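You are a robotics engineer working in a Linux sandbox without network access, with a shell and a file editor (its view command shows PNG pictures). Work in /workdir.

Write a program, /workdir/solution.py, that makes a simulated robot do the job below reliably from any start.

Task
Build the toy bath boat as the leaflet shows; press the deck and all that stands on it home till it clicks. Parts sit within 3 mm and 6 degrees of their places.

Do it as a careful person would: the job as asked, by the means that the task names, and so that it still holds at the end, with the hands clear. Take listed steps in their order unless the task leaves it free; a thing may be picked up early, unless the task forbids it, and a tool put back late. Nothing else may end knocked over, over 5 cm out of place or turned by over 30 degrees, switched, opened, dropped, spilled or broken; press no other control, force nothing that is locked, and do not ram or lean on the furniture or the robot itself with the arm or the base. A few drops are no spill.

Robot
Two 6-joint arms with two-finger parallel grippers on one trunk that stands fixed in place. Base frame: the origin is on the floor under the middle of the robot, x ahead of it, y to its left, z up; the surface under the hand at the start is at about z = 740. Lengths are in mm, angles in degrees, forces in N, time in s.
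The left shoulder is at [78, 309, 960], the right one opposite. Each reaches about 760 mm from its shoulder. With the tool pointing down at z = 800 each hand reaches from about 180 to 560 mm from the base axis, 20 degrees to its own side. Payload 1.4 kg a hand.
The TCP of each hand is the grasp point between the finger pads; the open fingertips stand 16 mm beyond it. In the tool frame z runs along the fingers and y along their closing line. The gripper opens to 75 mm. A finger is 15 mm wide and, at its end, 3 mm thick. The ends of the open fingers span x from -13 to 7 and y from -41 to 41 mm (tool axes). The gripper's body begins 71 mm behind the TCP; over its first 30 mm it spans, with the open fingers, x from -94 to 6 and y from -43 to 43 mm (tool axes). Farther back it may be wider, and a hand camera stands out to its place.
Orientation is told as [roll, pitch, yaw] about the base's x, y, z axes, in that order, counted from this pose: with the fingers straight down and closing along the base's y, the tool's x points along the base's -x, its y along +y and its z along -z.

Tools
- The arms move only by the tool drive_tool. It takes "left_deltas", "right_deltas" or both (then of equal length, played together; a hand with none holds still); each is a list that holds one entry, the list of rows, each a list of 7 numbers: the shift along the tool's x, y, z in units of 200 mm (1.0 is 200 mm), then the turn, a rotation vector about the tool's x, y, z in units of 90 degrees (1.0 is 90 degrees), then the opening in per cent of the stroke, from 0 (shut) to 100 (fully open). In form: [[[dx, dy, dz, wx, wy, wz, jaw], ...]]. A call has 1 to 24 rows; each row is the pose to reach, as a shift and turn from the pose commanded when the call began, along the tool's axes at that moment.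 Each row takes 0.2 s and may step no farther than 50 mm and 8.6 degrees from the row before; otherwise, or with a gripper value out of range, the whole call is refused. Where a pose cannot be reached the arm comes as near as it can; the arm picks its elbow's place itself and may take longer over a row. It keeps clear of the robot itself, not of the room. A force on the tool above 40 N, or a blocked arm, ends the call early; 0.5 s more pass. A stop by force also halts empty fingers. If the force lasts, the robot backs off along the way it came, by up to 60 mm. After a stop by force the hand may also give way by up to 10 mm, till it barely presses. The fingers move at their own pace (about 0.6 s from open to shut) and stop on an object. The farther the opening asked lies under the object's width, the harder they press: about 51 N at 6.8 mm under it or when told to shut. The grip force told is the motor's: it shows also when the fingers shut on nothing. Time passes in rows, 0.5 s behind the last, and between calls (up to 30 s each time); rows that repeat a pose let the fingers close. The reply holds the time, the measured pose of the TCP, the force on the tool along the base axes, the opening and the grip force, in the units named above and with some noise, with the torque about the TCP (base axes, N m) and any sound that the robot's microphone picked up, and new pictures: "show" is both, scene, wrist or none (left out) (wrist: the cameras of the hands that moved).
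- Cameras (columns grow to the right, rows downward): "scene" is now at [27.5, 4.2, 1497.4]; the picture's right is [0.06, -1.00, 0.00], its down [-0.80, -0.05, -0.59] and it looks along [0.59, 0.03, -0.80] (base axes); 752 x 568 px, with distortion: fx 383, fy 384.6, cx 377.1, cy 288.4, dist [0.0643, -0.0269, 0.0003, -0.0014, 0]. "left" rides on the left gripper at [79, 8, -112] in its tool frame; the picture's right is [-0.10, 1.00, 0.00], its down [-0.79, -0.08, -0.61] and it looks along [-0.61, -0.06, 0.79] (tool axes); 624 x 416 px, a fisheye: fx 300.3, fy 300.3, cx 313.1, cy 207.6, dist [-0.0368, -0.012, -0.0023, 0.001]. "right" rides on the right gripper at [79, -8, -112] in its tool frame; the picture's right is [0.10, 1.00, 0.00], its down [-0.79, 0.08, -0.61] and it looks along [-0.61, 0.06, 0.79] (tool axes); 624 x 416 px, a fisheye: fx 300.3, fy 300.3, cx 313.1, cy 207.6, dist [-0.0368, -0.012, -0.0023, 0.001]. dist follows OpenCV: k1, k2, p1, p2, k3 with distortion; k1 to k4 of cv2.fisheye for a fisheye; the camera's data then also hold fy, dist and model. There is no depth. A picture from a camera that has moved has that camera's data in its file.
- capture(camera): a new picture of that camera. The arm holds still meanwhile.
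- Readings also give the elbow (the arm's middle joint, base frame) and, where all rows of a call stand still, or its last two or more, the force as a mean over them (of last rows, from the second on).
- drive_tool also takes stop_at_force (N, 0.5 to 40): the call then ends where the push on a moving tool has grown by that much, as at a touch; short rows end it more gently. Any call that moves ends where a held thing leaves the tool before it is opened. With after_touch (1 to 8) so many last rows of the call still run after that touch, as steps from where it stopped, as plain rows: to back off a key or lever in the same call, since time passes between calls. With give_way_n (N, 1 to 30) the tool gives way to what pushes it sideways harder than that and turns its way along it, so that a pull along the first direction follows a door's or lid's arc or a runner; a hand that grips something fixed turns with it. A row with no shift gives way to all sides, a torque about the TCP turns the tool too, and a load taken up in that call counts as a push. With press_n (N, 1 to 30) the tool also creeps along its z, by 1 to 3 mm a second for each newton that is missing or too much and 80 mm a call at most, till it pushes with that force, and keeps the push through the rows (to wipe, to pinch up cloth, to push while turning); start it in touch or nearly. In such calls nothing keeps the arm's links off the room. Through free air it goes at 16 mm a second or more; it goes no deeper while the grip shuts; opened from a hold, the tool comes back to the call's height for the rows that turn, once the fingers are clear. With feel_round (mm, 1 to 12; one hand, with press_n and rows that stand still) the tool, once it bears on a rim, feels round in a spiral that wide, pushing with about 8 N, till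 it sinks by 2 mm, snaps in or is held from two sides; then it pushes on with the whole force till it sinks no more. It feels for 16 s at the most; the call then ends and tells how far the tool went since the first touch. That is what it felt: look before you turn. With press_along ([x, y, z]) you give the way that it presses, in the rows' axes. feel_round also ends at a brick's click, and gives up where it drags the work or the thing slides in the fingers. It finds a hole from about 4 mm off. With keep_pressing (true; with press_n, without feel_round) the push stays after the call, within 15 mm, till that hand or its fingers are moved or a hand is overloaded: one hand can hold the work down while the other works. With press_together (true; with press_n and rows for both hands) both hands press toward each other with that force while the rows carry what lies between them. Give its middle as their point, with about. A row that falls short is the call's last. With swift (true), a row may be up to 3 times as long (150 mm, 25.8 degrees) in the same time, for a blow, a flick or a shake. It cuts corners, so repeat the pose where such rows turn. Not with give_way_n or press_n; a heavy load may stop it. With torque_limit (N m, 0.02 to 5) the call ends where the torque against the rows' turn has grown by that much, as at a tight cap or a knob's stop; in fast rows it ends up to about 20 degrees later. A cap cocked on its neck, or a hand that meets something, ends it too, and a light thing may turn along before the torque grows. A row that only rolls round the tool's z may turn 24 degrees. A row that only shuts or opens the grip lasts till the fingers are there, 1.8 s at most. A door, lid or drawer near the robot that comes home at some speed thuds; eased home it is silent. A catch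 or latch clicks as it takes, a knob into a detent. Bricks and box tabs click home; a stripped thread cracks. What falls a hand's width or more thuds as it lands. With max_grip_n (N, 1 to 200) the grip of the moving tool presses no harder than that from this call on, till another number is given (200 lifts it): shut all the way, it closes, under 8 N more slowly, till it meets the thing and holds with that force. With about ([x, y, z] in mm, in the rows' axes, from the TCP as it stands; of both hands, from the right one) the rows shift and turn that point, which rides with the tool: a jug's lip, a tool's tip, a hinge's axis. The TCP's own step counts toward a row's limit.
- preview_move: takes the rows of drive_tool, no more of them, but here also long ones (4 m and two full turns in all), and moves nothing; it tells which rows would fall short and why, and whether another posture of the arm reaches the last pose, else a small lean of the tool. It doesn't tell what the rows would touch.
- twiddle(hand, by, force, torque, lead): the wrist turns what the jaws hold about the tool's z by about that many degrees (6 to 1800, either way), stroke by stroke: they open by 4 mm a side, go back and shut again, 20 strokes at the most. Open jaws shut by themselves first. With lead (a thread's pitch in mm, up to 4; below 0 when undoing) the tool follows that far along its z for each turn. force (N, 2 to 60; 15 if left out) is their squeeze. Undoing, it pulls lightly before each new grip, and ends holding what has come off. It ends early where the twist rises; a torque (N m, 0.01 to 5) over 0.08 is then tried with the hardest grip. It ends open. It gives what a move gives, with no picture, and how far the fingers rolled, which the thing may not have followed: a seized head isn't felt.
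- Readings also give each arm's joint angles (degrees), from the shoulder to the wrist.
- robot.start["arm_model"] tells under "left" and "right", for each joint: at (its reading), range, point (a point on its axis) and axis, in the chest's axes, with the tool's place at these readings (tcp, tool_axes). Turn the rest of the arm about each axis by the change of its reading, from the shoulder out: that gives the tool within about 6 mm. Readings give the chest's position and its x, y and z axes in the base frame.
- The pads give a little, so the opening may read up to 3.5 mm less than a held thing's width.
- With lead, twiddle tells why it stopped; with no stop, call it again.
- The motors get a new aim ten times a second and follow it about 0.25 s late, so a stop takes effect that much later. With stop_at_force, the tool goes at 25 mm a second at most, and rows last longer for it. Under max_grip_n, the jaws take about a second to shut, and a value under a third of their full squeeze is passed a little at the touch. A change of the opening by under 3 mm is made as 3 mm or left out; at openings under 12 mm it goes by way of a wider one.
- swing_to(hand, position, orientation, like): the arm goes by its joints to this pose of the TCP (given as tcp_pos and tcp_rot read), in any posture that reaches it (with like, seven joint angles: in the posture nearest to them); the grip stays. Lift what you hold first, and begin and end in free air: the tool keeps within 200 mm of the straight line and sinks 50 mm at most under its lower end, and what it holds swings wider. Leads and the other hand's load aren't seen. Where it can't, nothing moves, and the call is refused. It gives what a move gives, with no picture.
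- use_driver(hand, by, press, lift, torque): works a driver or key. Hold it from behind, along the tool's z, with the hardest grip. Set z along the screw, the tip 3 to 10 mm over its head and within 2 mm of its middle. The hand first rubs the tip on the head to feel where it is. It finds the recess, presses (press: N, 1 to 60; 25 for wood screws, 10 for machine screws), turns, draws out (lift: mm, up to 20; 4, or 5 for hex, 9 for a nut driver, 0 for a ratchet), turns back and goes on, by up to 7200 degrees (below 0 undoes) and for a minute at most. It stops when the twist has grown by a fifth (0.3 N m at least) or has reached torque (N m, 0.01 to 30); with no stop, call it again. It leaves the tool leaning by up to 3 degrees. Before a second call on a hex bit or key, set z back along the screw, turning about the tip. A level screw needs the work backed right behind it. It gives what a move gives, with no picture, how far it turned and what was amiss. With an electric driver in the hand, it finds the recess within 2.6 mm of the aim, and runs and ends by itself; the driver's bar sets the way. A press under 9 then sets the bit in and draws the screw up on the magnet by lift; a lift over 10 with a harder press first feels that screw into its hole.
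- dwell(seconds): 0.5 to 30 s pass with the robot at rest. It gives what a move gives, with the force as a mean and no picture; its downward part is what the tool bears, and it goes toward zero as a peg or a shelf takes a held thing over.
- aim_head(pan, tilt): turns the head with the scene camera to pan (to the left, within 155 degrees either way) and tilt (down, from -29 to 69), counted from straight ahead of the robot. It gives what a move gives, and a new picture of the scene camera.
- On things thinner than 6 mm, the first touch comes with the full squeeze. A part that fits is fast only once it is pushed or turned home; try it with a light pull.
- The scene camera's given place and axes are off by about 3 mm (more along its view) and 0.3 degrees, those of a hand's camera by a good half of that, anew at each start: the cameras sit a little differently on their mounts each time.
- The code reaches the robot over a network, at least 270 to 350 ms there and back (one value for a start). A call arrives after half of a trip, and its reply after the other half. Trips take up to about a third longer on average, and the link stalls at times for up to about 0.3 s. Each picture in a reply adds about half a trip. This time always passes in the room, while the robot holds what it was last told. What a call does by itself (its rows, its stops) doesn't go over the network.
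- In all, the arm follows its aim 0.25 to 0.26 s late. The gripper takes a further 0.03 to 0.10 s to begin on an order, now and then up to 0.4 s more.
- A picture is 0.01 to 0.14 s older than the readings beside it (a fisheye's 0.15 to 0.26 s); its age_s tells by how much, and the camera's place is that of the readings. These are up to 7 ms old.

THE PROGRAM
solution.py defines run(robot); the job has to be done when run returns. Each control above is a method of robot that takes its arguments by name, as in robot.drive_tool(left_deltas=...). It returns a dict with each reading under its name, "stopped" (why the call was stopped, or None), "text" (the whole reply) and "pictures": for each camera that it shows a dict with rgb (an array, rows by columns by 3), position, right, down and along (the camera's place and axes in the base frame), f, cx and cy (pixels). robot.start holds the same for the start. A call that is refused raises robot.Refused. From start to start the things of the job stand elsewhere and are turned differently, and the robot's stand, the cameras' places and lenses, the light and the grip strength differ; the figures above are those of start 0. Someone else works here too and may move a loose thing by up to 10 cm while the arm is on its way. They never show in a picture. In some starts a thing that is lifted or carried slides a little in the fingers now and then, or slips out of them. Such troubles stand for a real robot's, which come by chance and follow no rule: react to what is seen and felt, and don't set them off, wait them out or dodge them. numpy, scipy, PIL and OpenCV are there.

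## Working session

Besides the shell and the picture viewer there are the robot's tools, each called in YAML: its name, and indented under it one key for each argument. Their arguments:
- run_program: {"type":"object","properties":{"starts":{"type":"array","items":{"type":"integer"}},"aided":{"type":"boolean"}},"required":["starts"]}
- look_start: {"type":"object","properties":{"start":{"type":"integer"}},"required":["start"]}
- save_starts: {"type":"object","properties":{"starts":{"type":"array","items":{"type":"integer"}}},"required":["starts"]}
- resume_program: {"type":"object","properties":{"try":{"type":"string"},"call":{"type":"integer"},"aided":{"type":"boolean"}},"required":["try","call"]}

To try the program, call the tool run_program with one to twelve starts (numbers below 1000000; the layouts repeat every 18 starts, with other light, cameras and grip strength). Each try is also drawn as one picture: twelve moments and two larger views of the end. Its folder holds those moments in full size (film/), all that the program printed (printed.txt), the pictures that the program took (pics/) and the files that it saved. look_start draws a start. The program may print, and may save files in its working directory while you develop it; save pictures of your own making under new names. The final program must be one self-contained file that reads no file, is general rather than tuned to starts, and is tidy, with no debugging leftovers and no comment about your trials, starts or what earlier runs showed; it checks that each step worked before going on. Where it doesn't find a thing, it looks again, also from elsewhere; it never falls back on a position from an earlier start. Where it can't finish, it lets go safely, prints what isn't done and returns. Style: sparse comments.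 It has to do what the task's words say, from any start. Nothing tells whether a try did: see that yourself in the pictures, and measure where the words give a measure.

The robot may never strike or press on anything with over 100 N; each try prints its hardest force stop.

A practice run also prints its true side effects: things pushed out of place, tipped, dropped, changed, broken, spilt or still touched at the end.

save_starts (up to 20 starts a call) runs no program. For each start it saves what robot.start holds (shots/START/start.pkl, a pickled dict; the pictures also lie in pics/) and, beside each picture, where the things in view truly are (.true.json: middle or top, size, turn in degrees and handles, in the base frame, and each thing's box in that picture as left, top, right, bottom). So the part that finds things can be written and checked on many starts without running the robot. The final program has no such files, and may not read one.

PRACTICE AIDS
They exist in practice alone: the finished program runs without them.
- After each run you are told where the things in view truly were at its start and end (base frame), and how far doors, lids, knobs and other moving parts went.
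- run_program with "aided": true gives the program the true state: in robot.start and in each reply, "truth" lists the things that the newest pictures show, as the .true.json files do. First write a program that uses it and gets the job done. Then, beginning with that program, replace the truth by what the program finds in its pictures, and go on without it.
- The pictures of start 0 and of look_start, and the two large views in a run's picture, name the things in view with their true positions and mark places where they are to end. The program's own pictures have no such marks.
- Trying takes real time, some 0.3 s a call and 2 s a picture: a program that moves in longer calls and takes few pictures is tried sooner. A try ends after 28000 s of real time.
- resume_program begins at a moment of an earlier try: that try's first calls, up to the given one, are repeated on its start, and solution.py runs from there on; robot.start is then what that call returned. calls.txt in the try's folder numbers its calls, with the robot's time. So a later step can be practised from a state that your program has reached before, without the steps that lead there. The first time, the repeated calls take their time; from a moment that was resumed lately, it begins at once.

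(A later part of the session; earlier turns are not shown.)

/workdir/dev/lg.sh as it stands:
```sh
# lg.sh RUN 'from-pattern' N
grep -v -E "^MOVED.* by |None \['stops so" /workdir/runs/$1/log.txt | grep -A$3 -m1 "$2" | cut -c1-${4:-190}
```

run_program:
  starts: [36,38,39,40,44,46,47,53,37,48,51,42]
  aided: true

```text
start 36: the program ran to its end; ended at 1990 s after 1194 calls; force stops 0; side effects: none; picture: runs/020_start36/film.png
truly, at the start (base frame, mm): red boat hull middle [695.0, -118.0, 760.0], turned -90.0 degrees; steel ballast block middle [665.0, 218.0, 749.0], turned 8.0 degrees; green paddle axle middle [433.0, 284.0, 765.0], turned -171.0 degrees; orange life ring middle [523.0, 191.0, 744.0], turned 127.0 degrees; orange life ring middle [510.0, 319.0, 744.0], turned 38.0 degrees; beige boat deck middle [407.0, 94.0, 757.0], turned -5.0 degrees; black bollard middle [393.0, 183.0, 748.0], turned 130.0 degrees; black bollard middle [462.0, 194.0, 748.0], turned 57.0 degrees; white cabin middle [578.0, -5.0, 758.0], turned -112.0 degrees; blue wheelhouse middle [379.0, -94.0, 753.0], turned 20.0 degrees; red roof middle [459.0, -115.0, 749.0], turned -25.0 degrees; green beacon middle [479.0, -236.0, 749.0], turned -42.0 degrees; white mast middle [587.0, -119.0, 795.0], turned -118.0 degrees; blue pennant middle [725.0, -271.0, 744.0], turned -158.0 degrees; yellow smokestack middle [369.0, -301.0, 749.0], turned 113.0 degrees; yellow smokestack middle [569.0, -411.0, 749.0], turned 60.0 degrees
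truly, at the end (base frame, mm): red boat hull middle [323.0, -3.0, 760.0], turned 179.0 degrees; green paddle axle middle [339.0, -4.0, 769.0], turned 179.0 degrees; orange life ring middle [403.0, -4.0, 800.0], turned 171.0 degrees; beige boat deck middle [323.0, -3.0, 790.0], turned 179.0 degrees; black bollard middle [282.0, -19.0, 794.0], turned -124.0 degrees; black bollard middle [282.0, 13.0, 794.0], turned 156.0 degrees; white cabin middle [341.0, -3.0, 804.0], turned 179.0 degrees; blue wheelhouse middle [317.0, -3.0, 830.0], turned 179.0 degrees; red roof middle [317.0, -3.0, 850.0], turned -1.0 degrees; green beacon middle [317.0, -3.0, 860.0], turned 45.0 degrees; white mast middle [252.0, -2.0, 831.0], turned 104.0 degrees; blue pennant middle [266.0, -2.0, 877.0], turned 180.0 degrees; yellow smokestack middle [369.0, -4.0, 834.0], turned 156.0 degrees; yellow smokestack middle [345.0, -3.0, 834.0], turned 174.0 degrees
Setback: the ballast is not where it was
Setback: the jaws missed the roof
Setback: the jaws missed the roof
The boat is built.

start 38: the program ran to its end; ended at 1873 s after 1124 calls; force stops 0; side effects: none; picture: runs/020_start38/film.png
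truly, at the start (base frame, mm): red boat hull middle [363.0, 205.0, 760.0], turned -178.0 degrees; steel ballast block middle [477.0, 332.0, 749.0], turned 56.0 degrees; green paddle axle middle [455.0, 533.0, 765.0], turned -8.0 degrees; orange life ring middle [651.0, 315.0, 744.0], turned -92.0 degrees; orange life ring middle [449.0, 625.0, 744.0], turned 142.0 degrees; beige boat deck middle [569.0, 248.0, 757.0], turned -91.0 degrees; black bollard middle [502.0, 393.0, 748.0], turned -59.0 degrees; black bollard middle [421.0, 310.0, 748.0], turned 154.0 degrees; white cabin middle [440.0, 107.0, 758.0], turned 12.0 degrees; blue wheelhouse middle [720.0, 255.0, 753.0], turned 35.0 degrees; red roof middle [643.0, 223.0, 749.0], turned -20.0 degrees; green beacon middle [358.0, -56.0, 749.0], turned -49.0 degrees; white mast middle [546.0, 5.0, 795.0], turned -103.0 degrees; blue pennant middle [631.0, -41.0, 744.0], turned -145.0 degrees; yellow smokestack middle [335.0, 124.0, 749.0], turned -103.0 degrees; yellow smokestack middle [447.0, -35.0, 749.0], turned 158.0 degrees
truly, at the end (base frame, mm): red boat hull middle [324.0, 0.0, 760.0], turned -179.0 degrees; green paddle axle middle [339.0, -1.0, 769.0], turned -179.0 degrees; orange life ring middle [404.0, 2.0, 800.0], turned -120.0 degrees; beige boat deck middle [324.0, 0.0, 790.0], turned -179.0 degrees; black bollard middle [282.0, 15.0, 794.0], turned 27.0 degrees; black bollard middle [283.0, -17.0, 794.0], turned 150.0 degrees; white cabin middle [342.0, 0.0, 804.0], turned -179.0 degrees; blue wheelhouse middle [318.0, 0.0, 830.0], turned -179.0 degrees; red roof middle [318.0, 0.0, 850.0], turned 1.0 degrees; green beacon middle [318.0, 0.0, 860.0], turned -54.0 degrees; white mast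 middle [253.0, -2.0, 831.0], turned -37.0 degrees; blue pennant middle [266.0, -2.0, 877.0], turned -179.0 degrees; yellow smokestack middle [370.0, 1.0, 834.0], turned 178.0 degrees; yellow smokestack middle [346.0, 0.0, 834.0], turned -175.0 degrees
The boat is built.

start 39: the program ran to its end; ended at 2044 s after 1167 calls; force stops 0; side effects: none; picture: runs/020_start39/film.png
truly, at the start (base frame, mm): red boat hull middle [353.0, 207.0, 760.0], turned -160.0 degrees; steel ballast block middle [507.0, 556.0, 749.0], turned 69.0 degrees; green paddle axle middle [508.0, 414.0, 765.0], turned -129.0 degrees; orange life ring middle [680.0, 62.0, 744.0], turned 81.0 degrees; orange life ring middle [425.0, 493.0, 744.0], turned 93.0 degrees; beige boat deck middle [515.0, 73.0, 757.0], turned -96.0 degrees; black bollard middle [566.0, 228.0, 748.0], turned 45.0 degrees; black bollard middle [439.0, 308.0, 748.0], turned 149.0 degrees; white cabin middle [405.0, -8.0, 758.0], turned -80.0 degrees; blue wheelhouse middle [503.0, -111.0, 753.0], turned 85.0 degrees; red roof middle [624.0, 195.0, 749.0], turned 91.0 degrees; green beacon middle [581.0, -264.0, 749.0], turned -166.0 degrees; white mast middle [608.0, -76.0, 795.0], turned -81.0 degrees; blue pennant middle [470.0, -245.0, 744.0], turned -74.0 degrees; yellow smokestack middle [758.0, 71.0, 749.0], turned 42.0 degrees; yellow smokestack middle [425.0, -124.0, 749.0], turned 16.0 degrees
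truly, at the end (base frame, mm): red boat hull middle [332.0, -14.0, 760.0], turned 175.0 degrees; green paddle axle middle [346.0, -14.0, 769.0], turned 175.0 degrees; orange life ring middle [411.0, -21.0, 800.0], turned -170.0 degrees; beige boat deck middle [332.0, -14.0, 790.0], turned 175.0 degrees; black bollard middle [292.0, 6.0, 794.0], turned -57.0 degrees; black bollard middle [289.0, -26.0, 794.0], turned -132.0 degrees; white cabin middle [349.0, -15.0, 804.0], turned 174.0 degrees; blue wheelhouse middle [325.0, -13.0, 830.0], turned 174.0 degrees; red roof middle [325.0, -13.0, 850.0], turned -6.0 degrees; green beacon middle [325.0, -13.0, 860.0], turned 79.0 degrees; white mast middle [261.0, -7.0, 831.0], turned -9.0 degrees; blue pennant middle [274.0, -8.0, 877.0], turned 175.0 degrees; yellow smokestack middle [353.0, -16.0, 834.0], turned 114.0 degrees; yellow smokestack middle [377.0, -18.0, 834.0], turned 171.0 degrees
Setback: the axle is not where it was
Setback: the left arm stopped: out of reach
The boat is built.

start 40: the program ran to its end; ended at 2136 s after 1217 calls; force stops 0; side effects: none; picture: runs/020_start40/film.png
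truly, at the start (base frame, mm): red boat hull middle [549.0, 84.0, 760.0], turned -91.0 degrees; steel ballast block middle [415.0, 5.0, 749.0], turned 28.0 degrees; green paddle axle middle [426.0, 514.0, 765.0], turned -62.0 degrees; orange life ring middle [341.0, 194.0, 744.0], turned -147.0 degrees; orange life ring middle [372.0, 330.0, 744.0], turned -131.0 degrees; beige boat deck middle [722.0, 280.0, 757.0], turned -21.0 degrees; black bollard middle [454.0, 146.0, 748.0], turned -129.0 degrees; black bollard middle [673.0, 161.0, 748.0], turned -158.0 degrees; white cabin middle [307.0, -13.0, 758.0], turned 28.0 degrees; blue wheelhouse middle [688.0, 21.0, 753.0], turned 3.0 degrees; red roof middle [390.0, -135.0, 749.0], turned 121.0 degrees; green beacon middle [593.0, -222.0, 749.0], turned 105.0 degrees; white mast middle [577.0, -86.0, 795.0], turned -53.0 degrees; blue pennant middle [675.0, -179.0, 744.0], turned 25.0 degrees; yellow smokestack middle [568.0, -282.0, 749.0], turned -56.0 degrees; yellow smokestack middle [381.0, -308.0, 749.0], turned -165.0 degrees
truly, at the end (base frame, mm): red boat hull middle [322.0, 0.0, 760.0], turned 180.0 degrees; green paddle axle middle [336.0, -1.0, 769.0], turned 180.0 degrees; orange life ring middle [402.0, 0.0, 800.0], turned -7.0 degrees; beige boat deck middle [322.0, 0.0, 790.0], turned 180.0 degrees; black bollard middle [281.0, -16.0, 794.0], turned -14.0 degrees; black bollard middle [281.0, 16.0, 794.0], turned -12.0 degrees; white cabin middle [340.0, 0.0, 804.0], turned 180.0 degrees; blue wheelhouse middle [316.0, 0.0, 830.0], turned 179.0 degrees; red roof middle [316.0, 0.0, 850.0], turned 180.0 degrees; green beacon middle [316.0, 0.0, 860.0], turned -156.0 degrees; white mast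 middle [251.0, 1.0, 831.0], turned -50.0 degrees; blue pennant middle [264.0, 1.0, 877.0], turned 180.0 degrees; yellow smokestack middle [344.0, 0.0, 834.0], turned -59.0 degrees; yellow smokestack middle [368.0, 0.0, 834.0], turned -174.0 degrees
Setback: the right arm stopped: stopped in row 10 (right hand): the held thing left the tool; the commanded pose is now the measured one
The boat is built.

start 44: the program ran to its end; ended at 1921 s after 1133 calls; force stops 0; side effects: none; picture: runs/020_start44/film.png
truly, at the start (base frame, mm): red boat hull middle [500.0, 33.0, 760.0], turned -84.0 degrees; steel ballast block middle [410.0, 166.0, 749.0], turned 172.0 degrees; green paddle axle middle [658.0, 335.0, 765.0], turned 50.0 degrees; orange life ring middle [435.0, 266.0, 744.0], turned -90.0 degrees; orange life ring middle [360.0, 347.0, 744.0], turned -139.0 degrees; beige boat deck middle [597.0, 132.0, 757.0], turned -91.0 degrees; black bollard middle [560.0, 398.0, 748.0], turned -120.0 degrees; black bollard middle [477.0, 324.0, 748.0], turned -108.0 degrees; white cabin middle [376.0, 13.0, 758.0], turned 159.0 degrees; blue wheelhouse middle [444.0, -163.0, 753.0], turned 89.0 degrees; red roof middle [419.0, -93.0, 749.0], turned -16.0 degrees; green beacon middle [660.0, 55.0, 749.0], turned -35.0 degrees; white mast middle [657.0, -84.0, 795.0], turned -123.0 degrees; blue pennant middle [288.0, -212.0, 744.0], turned 6.0 degrees; yellow smokestack middle [471.0, -263.0, 749.0], turned 126.0 degrees; yellow smokestack middle [493.0, -349.0, 749.0], turned 148.0 degrees
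truly, at the end (base frame, mm): red boat hull middle [323.0, 5.0, 760.0], turned -180.0 degrees; green paddle axle middle [338.0, 4.0, 769.0], turned 0.0 degrees; orange life ring middle [402.0, 5.0, 800.0], turned -37.0 degrees; beige boat deck middle [323.0, 6.0, 790.0], turned -180.0 degrees; black bollard middle [281.0, 21.0, 794.0], turned 126.0 degrees; black bollard middle [281.0, -11.0, 794.0], turned -23.0 degrees; white cabin middle [340.0, 6.0, 804.0], turned -180.0 degrees; blue wheelhouse middle [316.0, 6.0, 830.0], turned -180.0 degrees; red roof middle [316.0, 6.0, 850.0], turned 0.0 degrees; green beacon middle [316.0, 6.0, 860.0], turned 124.0 degrees; white mast middle [251.0, 5.0, 831.0], turned 1.0 degrees; blue pennant middle [265.0, 5.0, 877.0], turned -179.0 degrees; yellow smokestack middle [368.0, 6.0, 834.0], turned 142.0 degrees; yellow smokestack middle [344.0, 6.0, 834.0], turned -174.0 degrees
Setback: the mast is not where it was
Setback: the mast is not where it was
Setback: the mast is not where it was
Setback: the mast is not where it was
Setback: the mast is not where it was
The boat is built.

start 46: the program ran to its end; ended at 1819 s after 1087 calls; force stops 0; side effects: none; picture: runs/020_start46/film.png
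truly, at the start (base frame, mm): red boat hull middle [299.0, -169.0, 760.0], turned 133.0 degrees; steel ballast block middle [289.0, 103.0, 749.0], turned 87.0 degrees; green paddle axle middle [627.0, 194.0, 765.0], turned 102.0 degrees; orange life ring middle [448.0, 169.0, 744.0], turned 176.0 degrees; orange life ring middle [481.0, 75.0, 744.0], turned 150.0 degrees; beige boat deck middle [560.0, -74.0, 757.0], turned -31.0 degrees; black bollard middle [564.0, 65.0, 748.0], turned 135.0 degrees; black bollard middle [328.0, 174.0, 748.0], turned -80.0 degrees; white cabin middle [264.0, -480.0, 758.0], turned 162.0 degrees; blue wheelhouse middle [514.0, -219.0, 753.0], turned -176.0 degrees; red roof middle [334.0, -405.0, 749.0], turned 124.0 degrees; green beacon middle [368.0, -293.0, 749.0], turned -82.0 degrees; white mast middle [417.0, -367.0, 795.0], turned -58.0 degrees; blue pennant middle [555.0, -298.0, 744.0], turned -7.0 degrees; yellow smokestack middle [494.0, -280.0, 749.0], turned -94.0 degrees; yellow smokestack middle [443.0, -239.0, 749.0], turned 54.0 degrees
truly, at the end (base frame, mm): red boat hull middle [324.0, -1.0, 760.0], turned 180.0 degrees; green paddle axle middle [339.0, -2.0, 769.0], turned 180.0 degrees; orange life ring middle [403.0, -2.0, 800.0], turned -32.0 degrees; orange life ring middle [403.0, -1.0, 791.0], turned 119.0 degrees; beige boat deck middle [324.0, -1.0, 790.0], turned 180.0 degrees; black bollard middle [283.0, 15.0, 794.0], turned -132.0 degrees; black bollard middle [283.0, -17.0, 794.0], turned -9.0 degrees; white cabin middle [342.0, -1.0, 804.0], turned 180.0 degrees; blue wheelhouse middle [318.0, -1.0, 830.0], turned 179.0 degrees; red roof middle [318.0, -1.0, 850.0], turned 179.0 degrees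; green beacon middle [318.0, -1.0, 860.0], turned -74.0 degrees; white mast middle [253.0, 0.0, 831.0], turned -5.0 degrees; blue pennant middle [266.0, 0.0, 877.0], turned -180.0 degrees; yellow smokestack middle [346.0, -1.0, 834.0], turned -173.0 degrees; yellow smokestack middle [370.0, -1.0, 834.0], turned -166.0 degrees; peg board middle [436.0, -401.0, 750.0], turned -57.0 degrees
The boat is built.

start 47: the program ran to its end; ended at 1820 s after 1074 calls; force stops 0; side effects: none; picture: runs/020_start47/film.png
truly, at the start (base frame, mm): red boat hull middle [463.0, 33.0, 760.0], turned -93.0 degrees; steel ballast block middle [360.0, 85.0, 749.0], turned 120.0 degrees; green paddle axle middle [673.0, 21.0, 765.0], turned -130.0 degrees; orange life ring middle [334.0, 306.0, 744.0], turned 9.0 degrees; orange life ring middle [556.0, 299.0, 744.0], turned 119.0 degrees; beige boat deck middle [554.0, 82.0, 757.0], turned -86.0 degrees; black bollard middle [411.0, 237.0, 748.0], turned -168.0 degrees; black bollard middle [310.0, 93.0, 748.0], turned 116.0 degrees; white cabin middle [309.0, -63.0, 758.0], turned -46.0 degrees; blue wheelhouse middle [465.0, 217.0, 753.0], turned 149.0 degrees; red roof middle [410.0, -138.0, 749.0], turned 161.0 degrees; green beacon middle [367.0, -316.0, 749.0], turned -77.0 degrees; white mast middle [604.0, -132.0, 795.0], turned -70.0 degrees; blue pennant middle [509.0, -227.0, 744.0], turned 30.0 degrees; yellow smokestack middle [335.0, -266.0, 749.0], turned 109.0 degrees; yellow smokestack middle [466.0, -148.0, 749.0], turned 112.0 degrees
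truly, at the end (base frame, mm): red boat hull middle [320.0, 8.0, 760.0], turned -179.0 degrees; green paddle axle middle [335.0, 6.0, 769.0], turned -180.0 degrees; orange life ring middle [400.0, 8.0, 800.0], turned -96.0 degrees; beige boat deck middle [320.0, 8.0, 790.0], turned -179.0 degrees; black bollard middle [278.0, 23.0, 794.0], turned -74.0 degrees; black bollard middle [279.0, -9.0, 794.0], turned -113.0 degrees; white cabin middle [337.0, 8.0, 804.0], turned -179.0 degrees; blue wheelhouse middle [313.0, 8.0, 830.0], turned -179.0 degrees; red roof middle [313.0, 8.0, 850.0], turned -179.0 degrees; green beacon middle [313.0, 8.0, 860.0], turned -8.0 degrees; white mast middle [249.0, 7.0, 831.0], turned -7.0 degrees; blue pennant middle [262.0, 7.0, 877.0], turned -179.0 degrees; yellow smokestack middle [341.0, 8.0, 834.0], turned -176.0 degrees; yellow smokestack middle [365.0, 8.0, 834.0], turned -164.0 degrees
The boat is built.

start 53: the program ran to its end; ended at 1916 s after 1177 calls; force stops 0; side effects: none; picture: runs/020_start53/film.png
truly, at the start (base frame, mm): red boat hull middle [392.0, 263.0, 760.0], turned 36.0 degrees; steel ballast block middle [234.0, 662.0, 749.0], turned 60.0 degrees; green paddle axle middle [269.0, 506.0, 765.0], turned 161.0 degrees; orange life ring middle [641.0, 387.0, 744.0], turned 15.0 degrees; orange life ring middle [351.0, 612.0, 744.0], turned 144.0 degrees; beige boat deck middle [542.0, 290.0, 757.0], turned -93.0 degrees; black bollard middle [632.0, 432.0, 748.0], turned -166.0 degrees; black bollard middle [496.0, 544.0, 748.0], turned 27.0 degrees; white cabin middle [270.0, -125.0, 758.0], turned 164.0 degrees; blue wheelhouse middle [436.0, 15.0, 753.0],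 turned 66.0 degrees; red roof middle [371.0, 132.0, 749.0], turned -52.0 degrees; green beacon middle [681.0, -76.0, 749.0], turned -95.0 degrees; white mast middle [623.0, 90.0, 795.0], turned -112.0 degrees; blue pennant middle [607.0, 272.0, 744.0], turned 91.0 degrees; yellow smokestack middle [489.0, -107.0, 749.0], turned -85.0 degrees; yellow smokestack middle [252.0, 8.0, 749.0], turned -178.0 degrees
truly, at the end (base frame, mm): red boat hull middle [320.0, -11.0, 760.0], turned 177.0 degrees; green paddle axle middle [335.0, -12.0, 769.0], turned -2.0 degrees; orange life ring middle [400.0, -15.0, 800.0], turned -124.0 degrees; beige boat deck middle [320.0, -11.0, 790.0], turned 177.0 degrees; black bollard middle [278.0, -25.0, 794.0], turned -38.0 degrees; black bollard middle [280.0, 7.0, 794.0], turned 95.0 degrees; white cabin middle [338.0, -12.0, 804.0], turned 177.0 degrees; blue wheelhouse middle [314.0, -10.0, 830.0], turned 177.0 degrees; red roof middle [314.0, -10.0, 850.0], turned -3.0 degrees; green beacon middle [314.0, -10.0, 860.0], turned 35.0 degrees; white mast middle [249.0, -7.0, 831.0], turned -77.0 degrees; blue pennant middle [263.0, -8.0, 877.0], turned 177.0 degrees; yellow smokestack middle [366.0, -13.0, 834.0], turned -72.0 degrees; yellow smokestack middle [342.0, -12.0, 834.0], turned -178.0 degrees
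The boat is built.

start 37: the program ran to its end; ended at 772 s after 344 calls; force stops 0; side effects: none; picture: runs/020_start37/film.png
truly, at the start (base frame, mm): red boat hull middle [486.0, -91.0, 760.0], turned 161.0 degrees; steel ballast block middle [687.0, 366.0, 749.0], turned 53.0 degrees; green paddle axle middle [660.0, 251.0, 765.0], turned 125.0 degrees; orange life ring middle [469.0, 201.0, 744.0], turned -143.0 degrees; orange life ring middle [629.0, -4.0, 744.0], turned 171.0 degrees; beige boat deck middle [716.0, 26.0, 757.0], turned 103.0 degrees; black bollard middle [461.0, 269.0, 748.0], turned 23.0 degrees; black bollard middle [570.0, 92.0, 748.0], turned -86.0 degrees; white cabin middle [699.0, -150.0, 758.0], turned 160.0 degrees; blue wheelhouse middle [416.0, -308.0, 753.0], turned -113.0 degrees; red roof middle [485.0, -331.0, 749.0], turned -110.0 degrees; green beacon middle [429.0, -391.0, 749.0], turned 4.0 degrees; white mast middle [634.0, -293.0, 795.0], turned -71.0 degrees; blue pennant middle [367.0, -397.0, 744.0], turned 69.0 degrees; yellow smokestack middle [547.0, 37.0, 749.0], turned -41.0 degrees; yellow smokestack middle [552.0, -356.0, 749.0], turned 71.0 degrees
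truly, at the end (base frame, mm): red boat hull middle [328.0, 2.0, 760.0], turned -180.0 degrees; steel ballast block middle [300.0, 1.0, 753.0], turned 0.0 degrees; green paddle axle middle [342.0, 2.0, 769.0], turned 0.0 degrees; orange life ring middle [469.0, 201.0, 744.0], turned -143.0 degrees; orange life ring middle [622.0, -6.0, 744.0], turned 178.0 degrees; beige boat deck middle [652.0, 54.0, 757.0], turned 105.0 degrees; black bollard middle [461.0, 269.0, 748.0], turned 23.0 degrees; black bollard middle [570.0, 92.0, 748.0], turned -86.0 degrees; white cabin middle [699.0, -150.0, 758.0], turned 160.0 degrees; blue wheelhouse middle [416.0, -308.0, 753.0], turned -113.0 degrees; red roof middle [485.0, -331.0, 749.0], turned -110.0 degrees; green beacon middle [429.0, -391.0, 749.0], turned 4.0 degrees; white mast middle [634.0, -293.0, 795.0], turned -71.0 degrees; blue pennant middle [367.0, -397.0, 744.0], turned 69.0 degrees; yellow smokestack middle [547.0, 37.0, 749.0], turned -41.0 degrees; yellow smokestack middle [552.0, -356.0, 749.0], turned 71.0 degrees
Setback: the deck is out of sight
Setback: the deck is not where it seemed
Setback: the deck is not where it seemed
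Setback: the deck is not where it seemed
Setback: the deck is not where it seemed
Setback: the deck is not where it seemed
Not fitted: deck, port bollard, starboard bollard, lower ring, upper ring, cabin, aft stack, fore stack, wheelhouse, roof, beacon, mast, pennant

start 48: the program ran to its end; ended at 2025 s after 1245 calls; force stops 0; side effects: none; picture: runs/020_start48/film.png
truly, at the start (base frame, mm): red boat hull middle [406.0, 270.0, 760.0], turned 40.0 degrees; steel ballast block middle [478.0, 575.0, 749.0], turned -33.0 degrees; green paddle axle middle [632.0, 677.0, 765.0], turned 149.0 degrees; orange life ring middle [613.0, 423.0, 744.0], turned 101.0 degrees; orange life ring middle [623.0, 486.0, 744.0], turned 107.0 degrees; beige boat deck middle [603.0, 274.0, 757.0], turned 85.0 degrees; black bollard middle [415.0, 463.0, 748.0], turned 17.0 degrees; black bollard middle [487.0, 409.0, 748.0], turned 124.0 degrees; white cabin middle [708.0, 213.0, 758.0], turned -95.0 degrees; blue wheelhouse middle [535.0, -159.0, 753.0], turned 33.0 degrees; red roof middle [505.0, 19.0, 749.0], turned -14.0 degrees; green beacon middle [524.0, 85.0, 749.0], turned 100.0 degrees; white mast middle [678.0, 56.0, 795.0], turned -99.0 degrees; blue pennant middle [476.0, -157.0, 744.0], turned 117.0 degrees; yellow smokestack middle [564.0, 121.0, 749.0], turned -4.0 degrees; yellow smokestack middle [328.0, 106.0, 749.0], turned -144.0 degrees
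truly, at the end (base frame, mm): red boat hull middle [328.0, -5.0, 760.0], turned -178.0 degrees; green paddle axle middle [343.0, -5.0, 769.0], turned 2.0 degrees; orange life ring middle [408.0, -2.0, 800.0], turned -87.0 degrees; beige boat deck middle [328.0, -5.0, 790.0], turned -178.0 degrees; black bollard middle [286.0, 9.0, 794.0], turned 89.0 degrees; black bollard middle [287.0, -23.0, 794.0], turned -162.0 degrees; white cabin middle [346.0, -5.0, 804.0], turned -178.0 degrees; blue wheelhouse middle [322.0, -6.0, 830.0], turned -178.0 degrees; red roof middle [322.0, -6.0, 850.0], turned 2.0 degrees; green beacon middle [322.0, -6.0, 860.0], turned 30.0 degrees; white mast middle [257.0, -8.0, 831.0], turned -88.0 degrees; blue pennant middle [270.0, -7.0, 877.0], turned -178.0 degrees; yellow smokestack middle [350.0, -5.0, 834.0], turned -160.0 degrees; yellow smokestack middle [374.0, -4.0, 834.0], turned -174.0 degrees
The boat is built.

start 51: the program ran to its end; ended at 2370 s after 1311 calls; force stops 0; side effects: none; picture: runs/020_start51/film.png
truly, at the start (base frame, mm): red boat hull middle [469.0, 125.0, 760.0], turned 93.0 degrees; steel ballast block middle [716.0, 209.0, 749.0], turned 105.0 degrees; green paddle axle middle [680.0, 477.0, 765.0], turned 81.0 degrees; orange life ring middle [571.0, 238.0, 744.0], turned 25.0 degrees; orange life ring middle [284.0, 322.0, 744.0], turned -19.0 degrees; beige boat deck middle [612.0, 17.0, 757.0], turned 98.0 degrees; black bollard middle [547.0, 368.0, 748.0], turned 135.0 degrees; black bollard middle [542.0, 288.0, 748.0], turned -159.0 degrees; white cabin middle [526.0, -333.0, 758.0], turned -129.0 degrees; blue wheelhouse middle [697.0, -19.0, 753.0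], turned 40.0 degrees; red roof middle [767.0, -114.0, 749.0], turned 68.0 degrees; green beacon middle [404.0, -25.0, 749.0], turned 35.0 degrees; white mast middle [593.0, -160.0, 795.0], turned -93.0 degrees; blue pennant middle [333.0, -236.0, 744.0], turned -65.0 degrees; yellow smokestack middle [671.0, -256.0, 749.0], turned -77.0 degrees; yellow smokestack middle [347.0, 31.0, 749.0], turned -167.0 degrees
truly, at the end (base frame, mm): red boat hull middle [322.0, 2.0, 760.0], turned -179.0 degrees; green paddle axle middle [337.0, 2.0, 769.0], turned 1.0 degrees; orange life ring middle [401.0, 3.0, 800.0], turned 180.0 degrees; beige boat deck middle [322.0, 2.0, 790.0], turned -179.0 degrees; black bollard middle [281.0, 17.0, 794.0], turned -129.0 degrees; black bollard middle [281.0, -15.0, 794.0], turned -56.0 degrees; white cabin middle [340.0, 2.0, 804.0], turned -179.0 degrees; blue wheelhouse middle [316.0, 2.0, 830.0], turned -179.0 degrees; red roof middle [316.0, 2.0, 850.0], turned -179.0 degrees; green beacon middle [316.0, 2.0, 860.0], turned 121.0 degrees; white mast middle [251.0, 1.0, 831.0], turned -77.0 degrees; blue pennant middle [265.0, 1.0, 877.0], turned -179.0 degrees; yellow smokestack middle [344.0, 2.0, 834.0], turned -161.0 degrees; yellow smokestack middle [368.0, 3.0, 834.0], turned -138.0 degrees
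Setback: the stack is not where it was
The boat is built.

start 42: the program ran to its end; ended at 1980 s after 1204 calls; force stops 0; side effects: none; picture: runs/020_start42/film.png
truly, at the start (base frame, mm): red boat hull middle [314.0, -145.0, 760.0], turned 87.0 degrees; steel ballast block middle [563.0, 158.0, 749.0], turned -163.0 degrees; green paddle axle middle [609.0, 321.0, 765.0], turned 77.0 degrees; orange life ring middle [458.0, 78.0, 744.0], turned -24.0 degrees; orange life ring middle [657.0, -8.0, 744.0], turned -71.0 degrees; beige boat deck middle [564.0, -57.0, 757.0], turned -104.0 degrees; black bollard middle [323.0, 321.0, 748.0], turned 122.0 degrees; black bollard middle [430.0, -29.0, 748.0], turned 21.0 degrees; white cabin middle [301.0, -375.0, 758.0], turned -93.0 degrees; blue wheelhouse middle [658.0, -133.0, 753.0], turned 73.0 degrees; red roof middle [381.0, -41.0, 749.0], turned 4.0 degrees; green beacon middle [275.0, -292.0, 749.0], turned 157.0 degrees; white mast middle [621.0, -234.0, 795.0], turned -81.0 degrees; blue pennant middle [499.0, -334.0, 744.0], turned 160.0 degrees; yellow smokestack middle [393.0, -271.0, 749.0], turned 45.0 degrees; yellow smokestack middle [628.0, -400.0, 749.0], turned 21.0 degrees
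truly, at the end (base frame, mm): red boat hull middle [322.0, -6.0, 760.0], turned 178.0 degrees; green paddle axle middle [337.0, -6.0, 769.0], turned -3.0 degrees; orange life ring middle [401.0, -10.0, 800.0], turned -4.0 degrees; beige boat deck middle [322.0, -6.0, 790.0], turned 178.0 degrees; black bollard middle [281.0, 11.0, 794.0], turned 127.0 degrees; black bollard middle [280.0, -21.0, 794.0], turned 94.0 degrees; white cabin middle [339.0, -7.0, 804.0], turned 177.0 degrees; blue wheelhouse middle [315.0, -6.0, 830.0], turned 177.0 degrees; red roof middle [315.0, -6.0, 850.0], turned -2.0 degrees; green beacon middle [315.0, -6.0, 860.0], turned 152.0 degrees; white mast middle [250.0, -3.0, 831.0], turned -48.0 degrees; blue pennant middle [264.0, -4.0, 877.0], turned 178.0 degrees; yellow smokestack middle [367.0, -8.0, 834.0], turned -177.0 degrees; yellow smokestack middle [343.0, -7.0, 834.0], turned -164.0 degrees
The boat is built.
```

```bash
cd /workdir; python dev/stats.py 020 | cut -c1-200; bash dev/lg.sh 020_start37 "STEP deck" 60 220
```

```text
start36 deck24 boll12 boll18 cabi18 stac18 stac30 whee18 roof18 beac18 mast24 penn12 picks 30 
     MOVED mast call 73 to [ 567. -115.  795.] from [ 587. -119.  795.] 
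     MOVED hull call 73 to [ 629. -132.  760.] from [ 695. -118.  760.] 
     the ballast is not where it was 
     the jaws missed the roof x2
start37  picks 5 
     MOVED axle call 129 to [691. 341. 765.] from [660. 251. 765.] 
     MOVED deck call 239 to [652.  54. 757.] from [716.  26. 757.] 
     the deck is out of sight 
     the deck is not where it seemed x5 
     Not fitted: deck, port bollard, starboard bollard, lower ring, upper r
start38 ball8x2 deck30 boll12 boll12 cabi30 stac24 whee18 roof24 beac12 mast18 penn12 picks 27 
     MOVED bollard call 119 to [333. 305. 748.] from [421. 310. 748.]
start39 deck18 boll12 boll18 cabi18 stac18 stac12 whee24 roof24 beac12 mast24 picks 28 
     the axle is not where it was 
     !! call 705 None ['left hand out of reach, approached as far as the arm can: row 5 (row 5: the arm is stretche 
     the left arm stopped: out of reach 
     MOVED ring call 758 to [410. -21. 791.] from [406. -14. 791.]
start40 deck24 boll18 boll12 cabi24 stac18 stac18 whee18 roof18 beac12 mast18 penn12 picks 31 
     !! call 729 stopped in row 10 (right hand): the held thing left the tool; the commanded pose is now the measur 
     the right arm stopped: stopped in row 10 (right hand): the held thing  
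     MOVED wheelhouse call 856 to [662.  33. 753.] from [688.  21. 753.]
start42 deck24 boll12 boll24 cabi18 stac30 whee12 roof35 mast24 picks 30 
     MOVED wheelhouse call 840 to [ 624. -144.  753.] from [ 658. -133.  753.] 
     MOVED wheelhouse call 860 to [ 601. -154.  753.] from [ 624. -144.  753.] 
     !! call 997 stopped in row 4 (left hand): the arm was blocked; the commanded pose is now the measured one ['he
start44 ball8x2 deck24 boll12 boll12x2 cabi24 stac24 stac24 whee24 roof24 beac12 mast18 picks 30 
     the mast is not where it was x5
start46 deck18 boll12 boll12 cabi24 stac12 stac18 whee18 roof18 beac12 mast12 penn18 picks 27
start47 deck30 boll12 boll12 cabi24 stac18 stac18 roof24 beac18 mast30 penn12 picks 26
start48 deck30 boll12 boll18 cabi24 stac12 stac18 whee24 roof18 beac12 mast24 penn12 picks 32
start51 deck24 boll12 boll12 cabi24 stac24 whee24 roof24 beac12 mast24 penn12 picks 31 
     the stack is not where it was 
     MOVED wheelhouse call 827 to [672. -35. 753.] from [697. -19. 753.] 
     MOVED wheelhouse call 845 to [650. -50. 753.] from [672. -35. 753.] 
     MOVED roof call 997 to [ 756. -117.  749.] from [ 767. -114.  749.] 
     MOVED roof call 1016 to [ 732. -123.  749.] from [ 756. -117.  749.] 
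     MOVED roof call 1036 to [ 708. -132.  749.] from [ 732. -123.  749.]
start53 deck18 boll12 cabi18 stac18 stac18 whee24 roof24 beac12 mast18 penn12 picks 30
STEP deck call 217 t 387.3
  look 220 scene hull=0.7 
INSPECT deck call 220 [719.9  25.5 756.8]
  look 222 hand mast=0.5 
  found 222 deck [719.7  25.8 756.9] up [-0. -0.  1.] support 0.92  true-est [-3.7  0.2  0.1] tilt 0 yaw 103.0/103
DRAG deck call 222 left at[719.7  25.8 756.9] tool[754.4  10.9 803.4] z-axis[ 0.9 -0.4 -0.3] q[ 27.  92.  29. -13.  94. -89.] stroke[-74.8  31.1   0. ]
  look 224 hand  
  settle 228 miss 1.0
  lower 233 left 3.6 F[-4.7  1.8  2.5] lead[-2.5 -1.5 -9.6] 
MOVED deck call 239 to [652.  54. 757.] from [716.  26. 757.]
  look 239 scene hull=0.7 ring=0.5 
PRINT Setback: the deck is out of sight
STEP deck call 239 t 454.6
  look 240 scene hull=0.7 ring=0.5 
  look 242 hand  
  look 244 hand ring=0.2 
  look 246 hand ring=0.2 
  rivals deck ['0.04/1.02/0', '0.04/1.00/168', '0.04/1.25/148']
  look 250 hand  
  rivals deck ['0.01/1.00/0', '0.01/1.79/177', '0.01/2.30/25']
  look 252 hand  
  look 254 hand hull=1.0 axle=0.4 
  look 257 hand hull=0.8 
  look 259 hand  
  look 261 hand  
  found 261 deck [640.8  64.4 751.6] up [-0.1 -0.  -1. ] support 0.55  true-est [ 11.2 -10.4   5.4] tilt 0 yaw 105.0/99
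INSPECT deck call 261 [640.8  64.4 751.6]
  look 263 hand ring=0.1 mast=0.5 
  look 265 hand ring=0.1 
PRINT Setback: the deck is not where it seemed
STEP deck call 268 t 537.7
  look 269 scene hull=0.7 ring=0.5 
  found 269 deck [644.4  55.2 751.6] up [-0.1 -0.  -1. ] support 0.68  true-est [ 7.6 -1.2  5.4] tilt 0 yaw 105.0/101
INSPECT deck call 269 [644.4  55.2 751.6]
  look 271 hand ring=0.2 
  rivals deck ['0.17/1.00/0', '0.15/1.36/178', '0.13/1.58/179']
  look 275 hand ring=0.1 
PRINT Setback: the deck is not where it seemed
STEP deck call 278 t 572.6
  look 279 scene hull=0.7 ring=0.5 
  look 281 hand  
  look 283 hand ring=0.2 mast=0.5 
  rivals deck ['0.03/1.00/0', '0.02/1.16/180', '0.03/1.05/180']
  look 285 hand ring=0.1 
  look 289 hand  
  rivals deck ['0.02/1.00/0', '0.01/3.27/180']
  look 291 hand  
  look 293 hand hull=1.0 
  look 296 hand hull=0.8 
  look 298 hand  
  look 300 hand  
  found 300 deck [640.5  65.6 751.6] up [-0.1 -0.  -1. ] support 0.59  true-est [ 11.5 -11.6   5.4] tilt 0 yaw 105.0/99
INSPECT deck call 300 [640.5  65.6 751.6]
  look 302 hand ring=0.1 
  look 304 hand hull=0.7 ring=0.2 
PRINT Setback: the deck is not where it seemed
STEP deck call 306 t 654.9
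  look 307 scene hull=0.7 ring=0.5 
  found 307 deck [644.9  53.8 751.6] up [-0.1 -0.  -1. ] support 0.69  true-est [7.1 0.2 5.4] tilt 0 yaw 105.0/101
INSPECT deck call 307 [644.9  53.8 751.6]
  look 309 hand ring=0.1 
```

```bash
cd /workdir && bash dev/lg.sh 020_start44 "STEP mast" 75 220
```

```text
STEP mast call 929 t 1553.3
  look 932 scene hull=0.8 boll=0.1 boll=0.1 stac=0.5 stac=0.4 
INSPECT mast call 932 [663.2 -91.6 795.2]
  look 934 hand  
  found 934 mast [662.6 -91.2 795.2] up [-0.  0.  1.] support 0.62  true-est [-5.6  7.2 -0.2] tilt 0 yaw -123.0/56
PICK mast call 934 t=1570.3 right at[662.6 -91.2 795.2] z-axis[ 0.7  0.2 -0.6] q[19. 60. 68.  2. 91.  0.] hold(0, 0, 46) pad(0.0, 0.0, 5.5) open 21.4 -> [ 470. -280.  740.] up[0. 0. 1.] q[-12.  36. 110.  21.  41. -73.]
  look 936 hand  
  settle 939 miss 1.8
  look 940 hand  
  settle 943 miss 0.2
  look 946 hand mast*=0.7  held [ 0.4 -0.1 -1.4  0.2  0.3  0.2] sd[0.4 0.2 0.8 2.1 0.6 1.8] true-est [-4.4  7.3 -0.7] tilt 0 yaw -123.0/56
  width 7.9
  look 949 hand hull=0.9 axle=0.5 mast*=0.7  held [ 0.4 -0.1 -1.3  0.2  0.3  0.4] sd[0.3 0.2 0.7 2.1 0.6 1.7] true-est [-2.4  9.  -1.4] tilt 0 yaw -75.0/105
  settle 951 miss 1.5
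  lower 957 left 1.9 F[-3.2  0.6  4.9] lead[ -1.9  -0.7 -10.3] 
  look 960 hand hull=0.9 axle=0.5 
INSPECT mast call 960 [ 471.  -277.4  785. ]
  look 962 hand hull=1.0 
  found 962 mast [ 471.5 -276.4  785. ] up [-0.  0.  1.] support 0.94  true-est [-3.5  6.4 -0. ] tilt 0 yaw -75.0/105
PICK mast call 962 t=1613.6 right at[ 471.5 -276.4  785. ] z-axis[ 0. -0. -1.] q[-3. 43. 89. 48. 90. 72.] hold(0, 0, 46) pad(0.0, 0.0, 5.5) open 21.4 -> [255.2   2.2 786.8] up[ 0. -0.  1.] q[52. 31. 98. 51. 90. 52.]
  look 964 hand mast=0.4 
  settle 966 miss 1.0
  look 967 hand mast=0.3 
PRINT Setback: the mast is not where it was
STEP mast call 969 t 1628.9
  look 970 scene hull=0.8 boll=0.1 boll=0.1 stac=0.4 stac=0.4 
INSPECT mast call 970 [ 471.1 -276.8  785. ]
  look 972 hand hull=1.0 
  found 972 mast [ 471.5 -276.7  785. ] up [-0. -0.  1.] support 0.87  true-est [-3.5  6.7 -0. ] tilt 0 yaw -75.0/105
PICK mast call 972 t=1635.1 right at[ 471.5 -276.7  785. ] z-axis[ 0. -0. -1.] q[-3. 43. 89. 48. 90. 72.] hold(0, 0, 46) pad(0.0, 0.0, 5.5) open 21.4 -> [255.5   1.9 786.7] up[ 0. -0.  1.] q[51. 31. 98. 51. 90. 52.]
  look 974 hand mast=0.4 
  settle 976 miss 1.3
  look 977 hand mast=0.3 
PRINT Setback: the mast is not where it was
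STEP mast call 979 t 1650.9
  look 980 scene hull=0.8 boll=0.2 boll=0.1 stac=0.5 stac=0.4 
INSPECT mast call 980 [ 471.2 -277.   785. ]
  look 982 hand hull=0.9 
  found 982 mast [ 471.7 -276.9  785. ] up [-0. -0.  1.] support 0.93  true-est [-3.7  6.9 -0. ] tilt 0 yaw -75.0/105
PICK mast call 982 t=1657.1 right at[ 471.7 -276.9  785. ] z-axis[ 0. -0. -1.] q[-3. 43. 89. 48. 90. 72.] hold(0, 0, 46) pad(0.0, 0.0, 5.5) open 21.4 -> [255.7   1.6 786.8] up[ 0. -0.  1.] q[51. 31. 98. 51. 90. 51.]
  look 984 hand mast=0.5 
  settle 986 miss 0.7
  look 987 hand mast=0.3 
PRINT Setback: the mast is not where it was
STEP mast call 989 t 1672.4
  look 990 scene hull=0.8 boll=0.1 boll=0.1 stac=0.5 stac=0.4 
INSPECT mast call 990 [ 470.9 -277.3  785.1]
  look 992 hand hull=0.9 
  found 992 mast [ 471.6 -277.4  785.1] up [-0. -0.  1.] support 0.93  true-est [-3.6  7.4 -0.1] tilt 0 yaw -75.0/105
PICK mast call 992 t=1678.8 right at[ 471.6 -277.4  785.1] z-axis[ 0. -0. -1.] q[-3. 43. 89. 48. 90. 73.] hold(0, 0, 46) pad(0.0, 0.0, 5.5) open 21.4 -> [255.7   1.4 786.9] up[ 0. -0.  1.] q[51. 31. 98. 51. 90. 51.]
  look 994 hand mast=0.4 
  settle 997 miss 1.4
  look 998 hand mast=0.3 penn=0.5 
PRINT Setback: the mast is not where it was
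STEP mast call 1000 t 1695.7
  look 1001 scene hull=0.8 boll=0.1 boll=0.1 stac=0.5 stac=0.4 
INSPECT mast call 1001 [ 471.  -277.5  785.1]
  look 1003 hand hull=0.9 
  found 1003 mast [ 471.5 -277.5  785.1] up [-0. -0.  1.] support 0.86  true-est [-3.5  7.5 -0.1] tilt 0 yaw -75.0/105
PICK mast call 1003 t=1702.1 right at[ 471.5 -277.5  785.1] z-axis[ 0. -0. -1.] q[-3. 43. 89. 48. 90. 73.] hold(0, 0, 46) pad(0.0, 0.0, 5.5) open 21.4 -> [255.8   1.3 786.9] up[ 0. -0.  1.] q[51. 31. 98. 51. 89. 51.]
  look 1005 hand mast=0.5 
  settle 1007 miss 1.1
  look 1008 hand mast=0.3 
PRINT Setback: the mast is not where it was
STEP mast call 1010 t 1717.6
  look 1011 scene hull=0.8 boll=0.1 boll=0.1 stac=0.5 stac=0.4 
INSPECT mast call 1011 [ 471.1 -277.7  785.2]
  look 1013 hand hull=0.9 
  found 1013 mast [ 471.4 -277.2  785.2] up [-0. -0.  1.] support 0.91  true-est [-3.4  7.2 -0.2] tilt 0 yaw -75.0/105
PICK mast call 1013 t=1724.0 right at[ 471.4 -277.2  785.2] z-axis[ 0. -0. -1.] q[-3. 43. 89. 48. 90. 72.] hold(0, 0, 46) pad(0.0, 0.0, 5.5) open 21.4 -> [255.7   1.1 786.8] up[ 0. -0.  1.] q[51. 31. 98. 51. 89. 51.]
  look 1015 hand mast=0.4 
  settle 1017 miss 0.7
  look 1018 hand mast=0.4 
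  settle 1022 miss 0.6
  look 1025 hand mast*=0.4  held [ 1.1 -0.1 -0.7  0.   0.1  0. ] sd[0.6 0.2 0.4 0.3 0.6 2.8] true-est [-3.8  7.6 -0.4] tilt 0 yaw -75.0/105
  width 7.6
```

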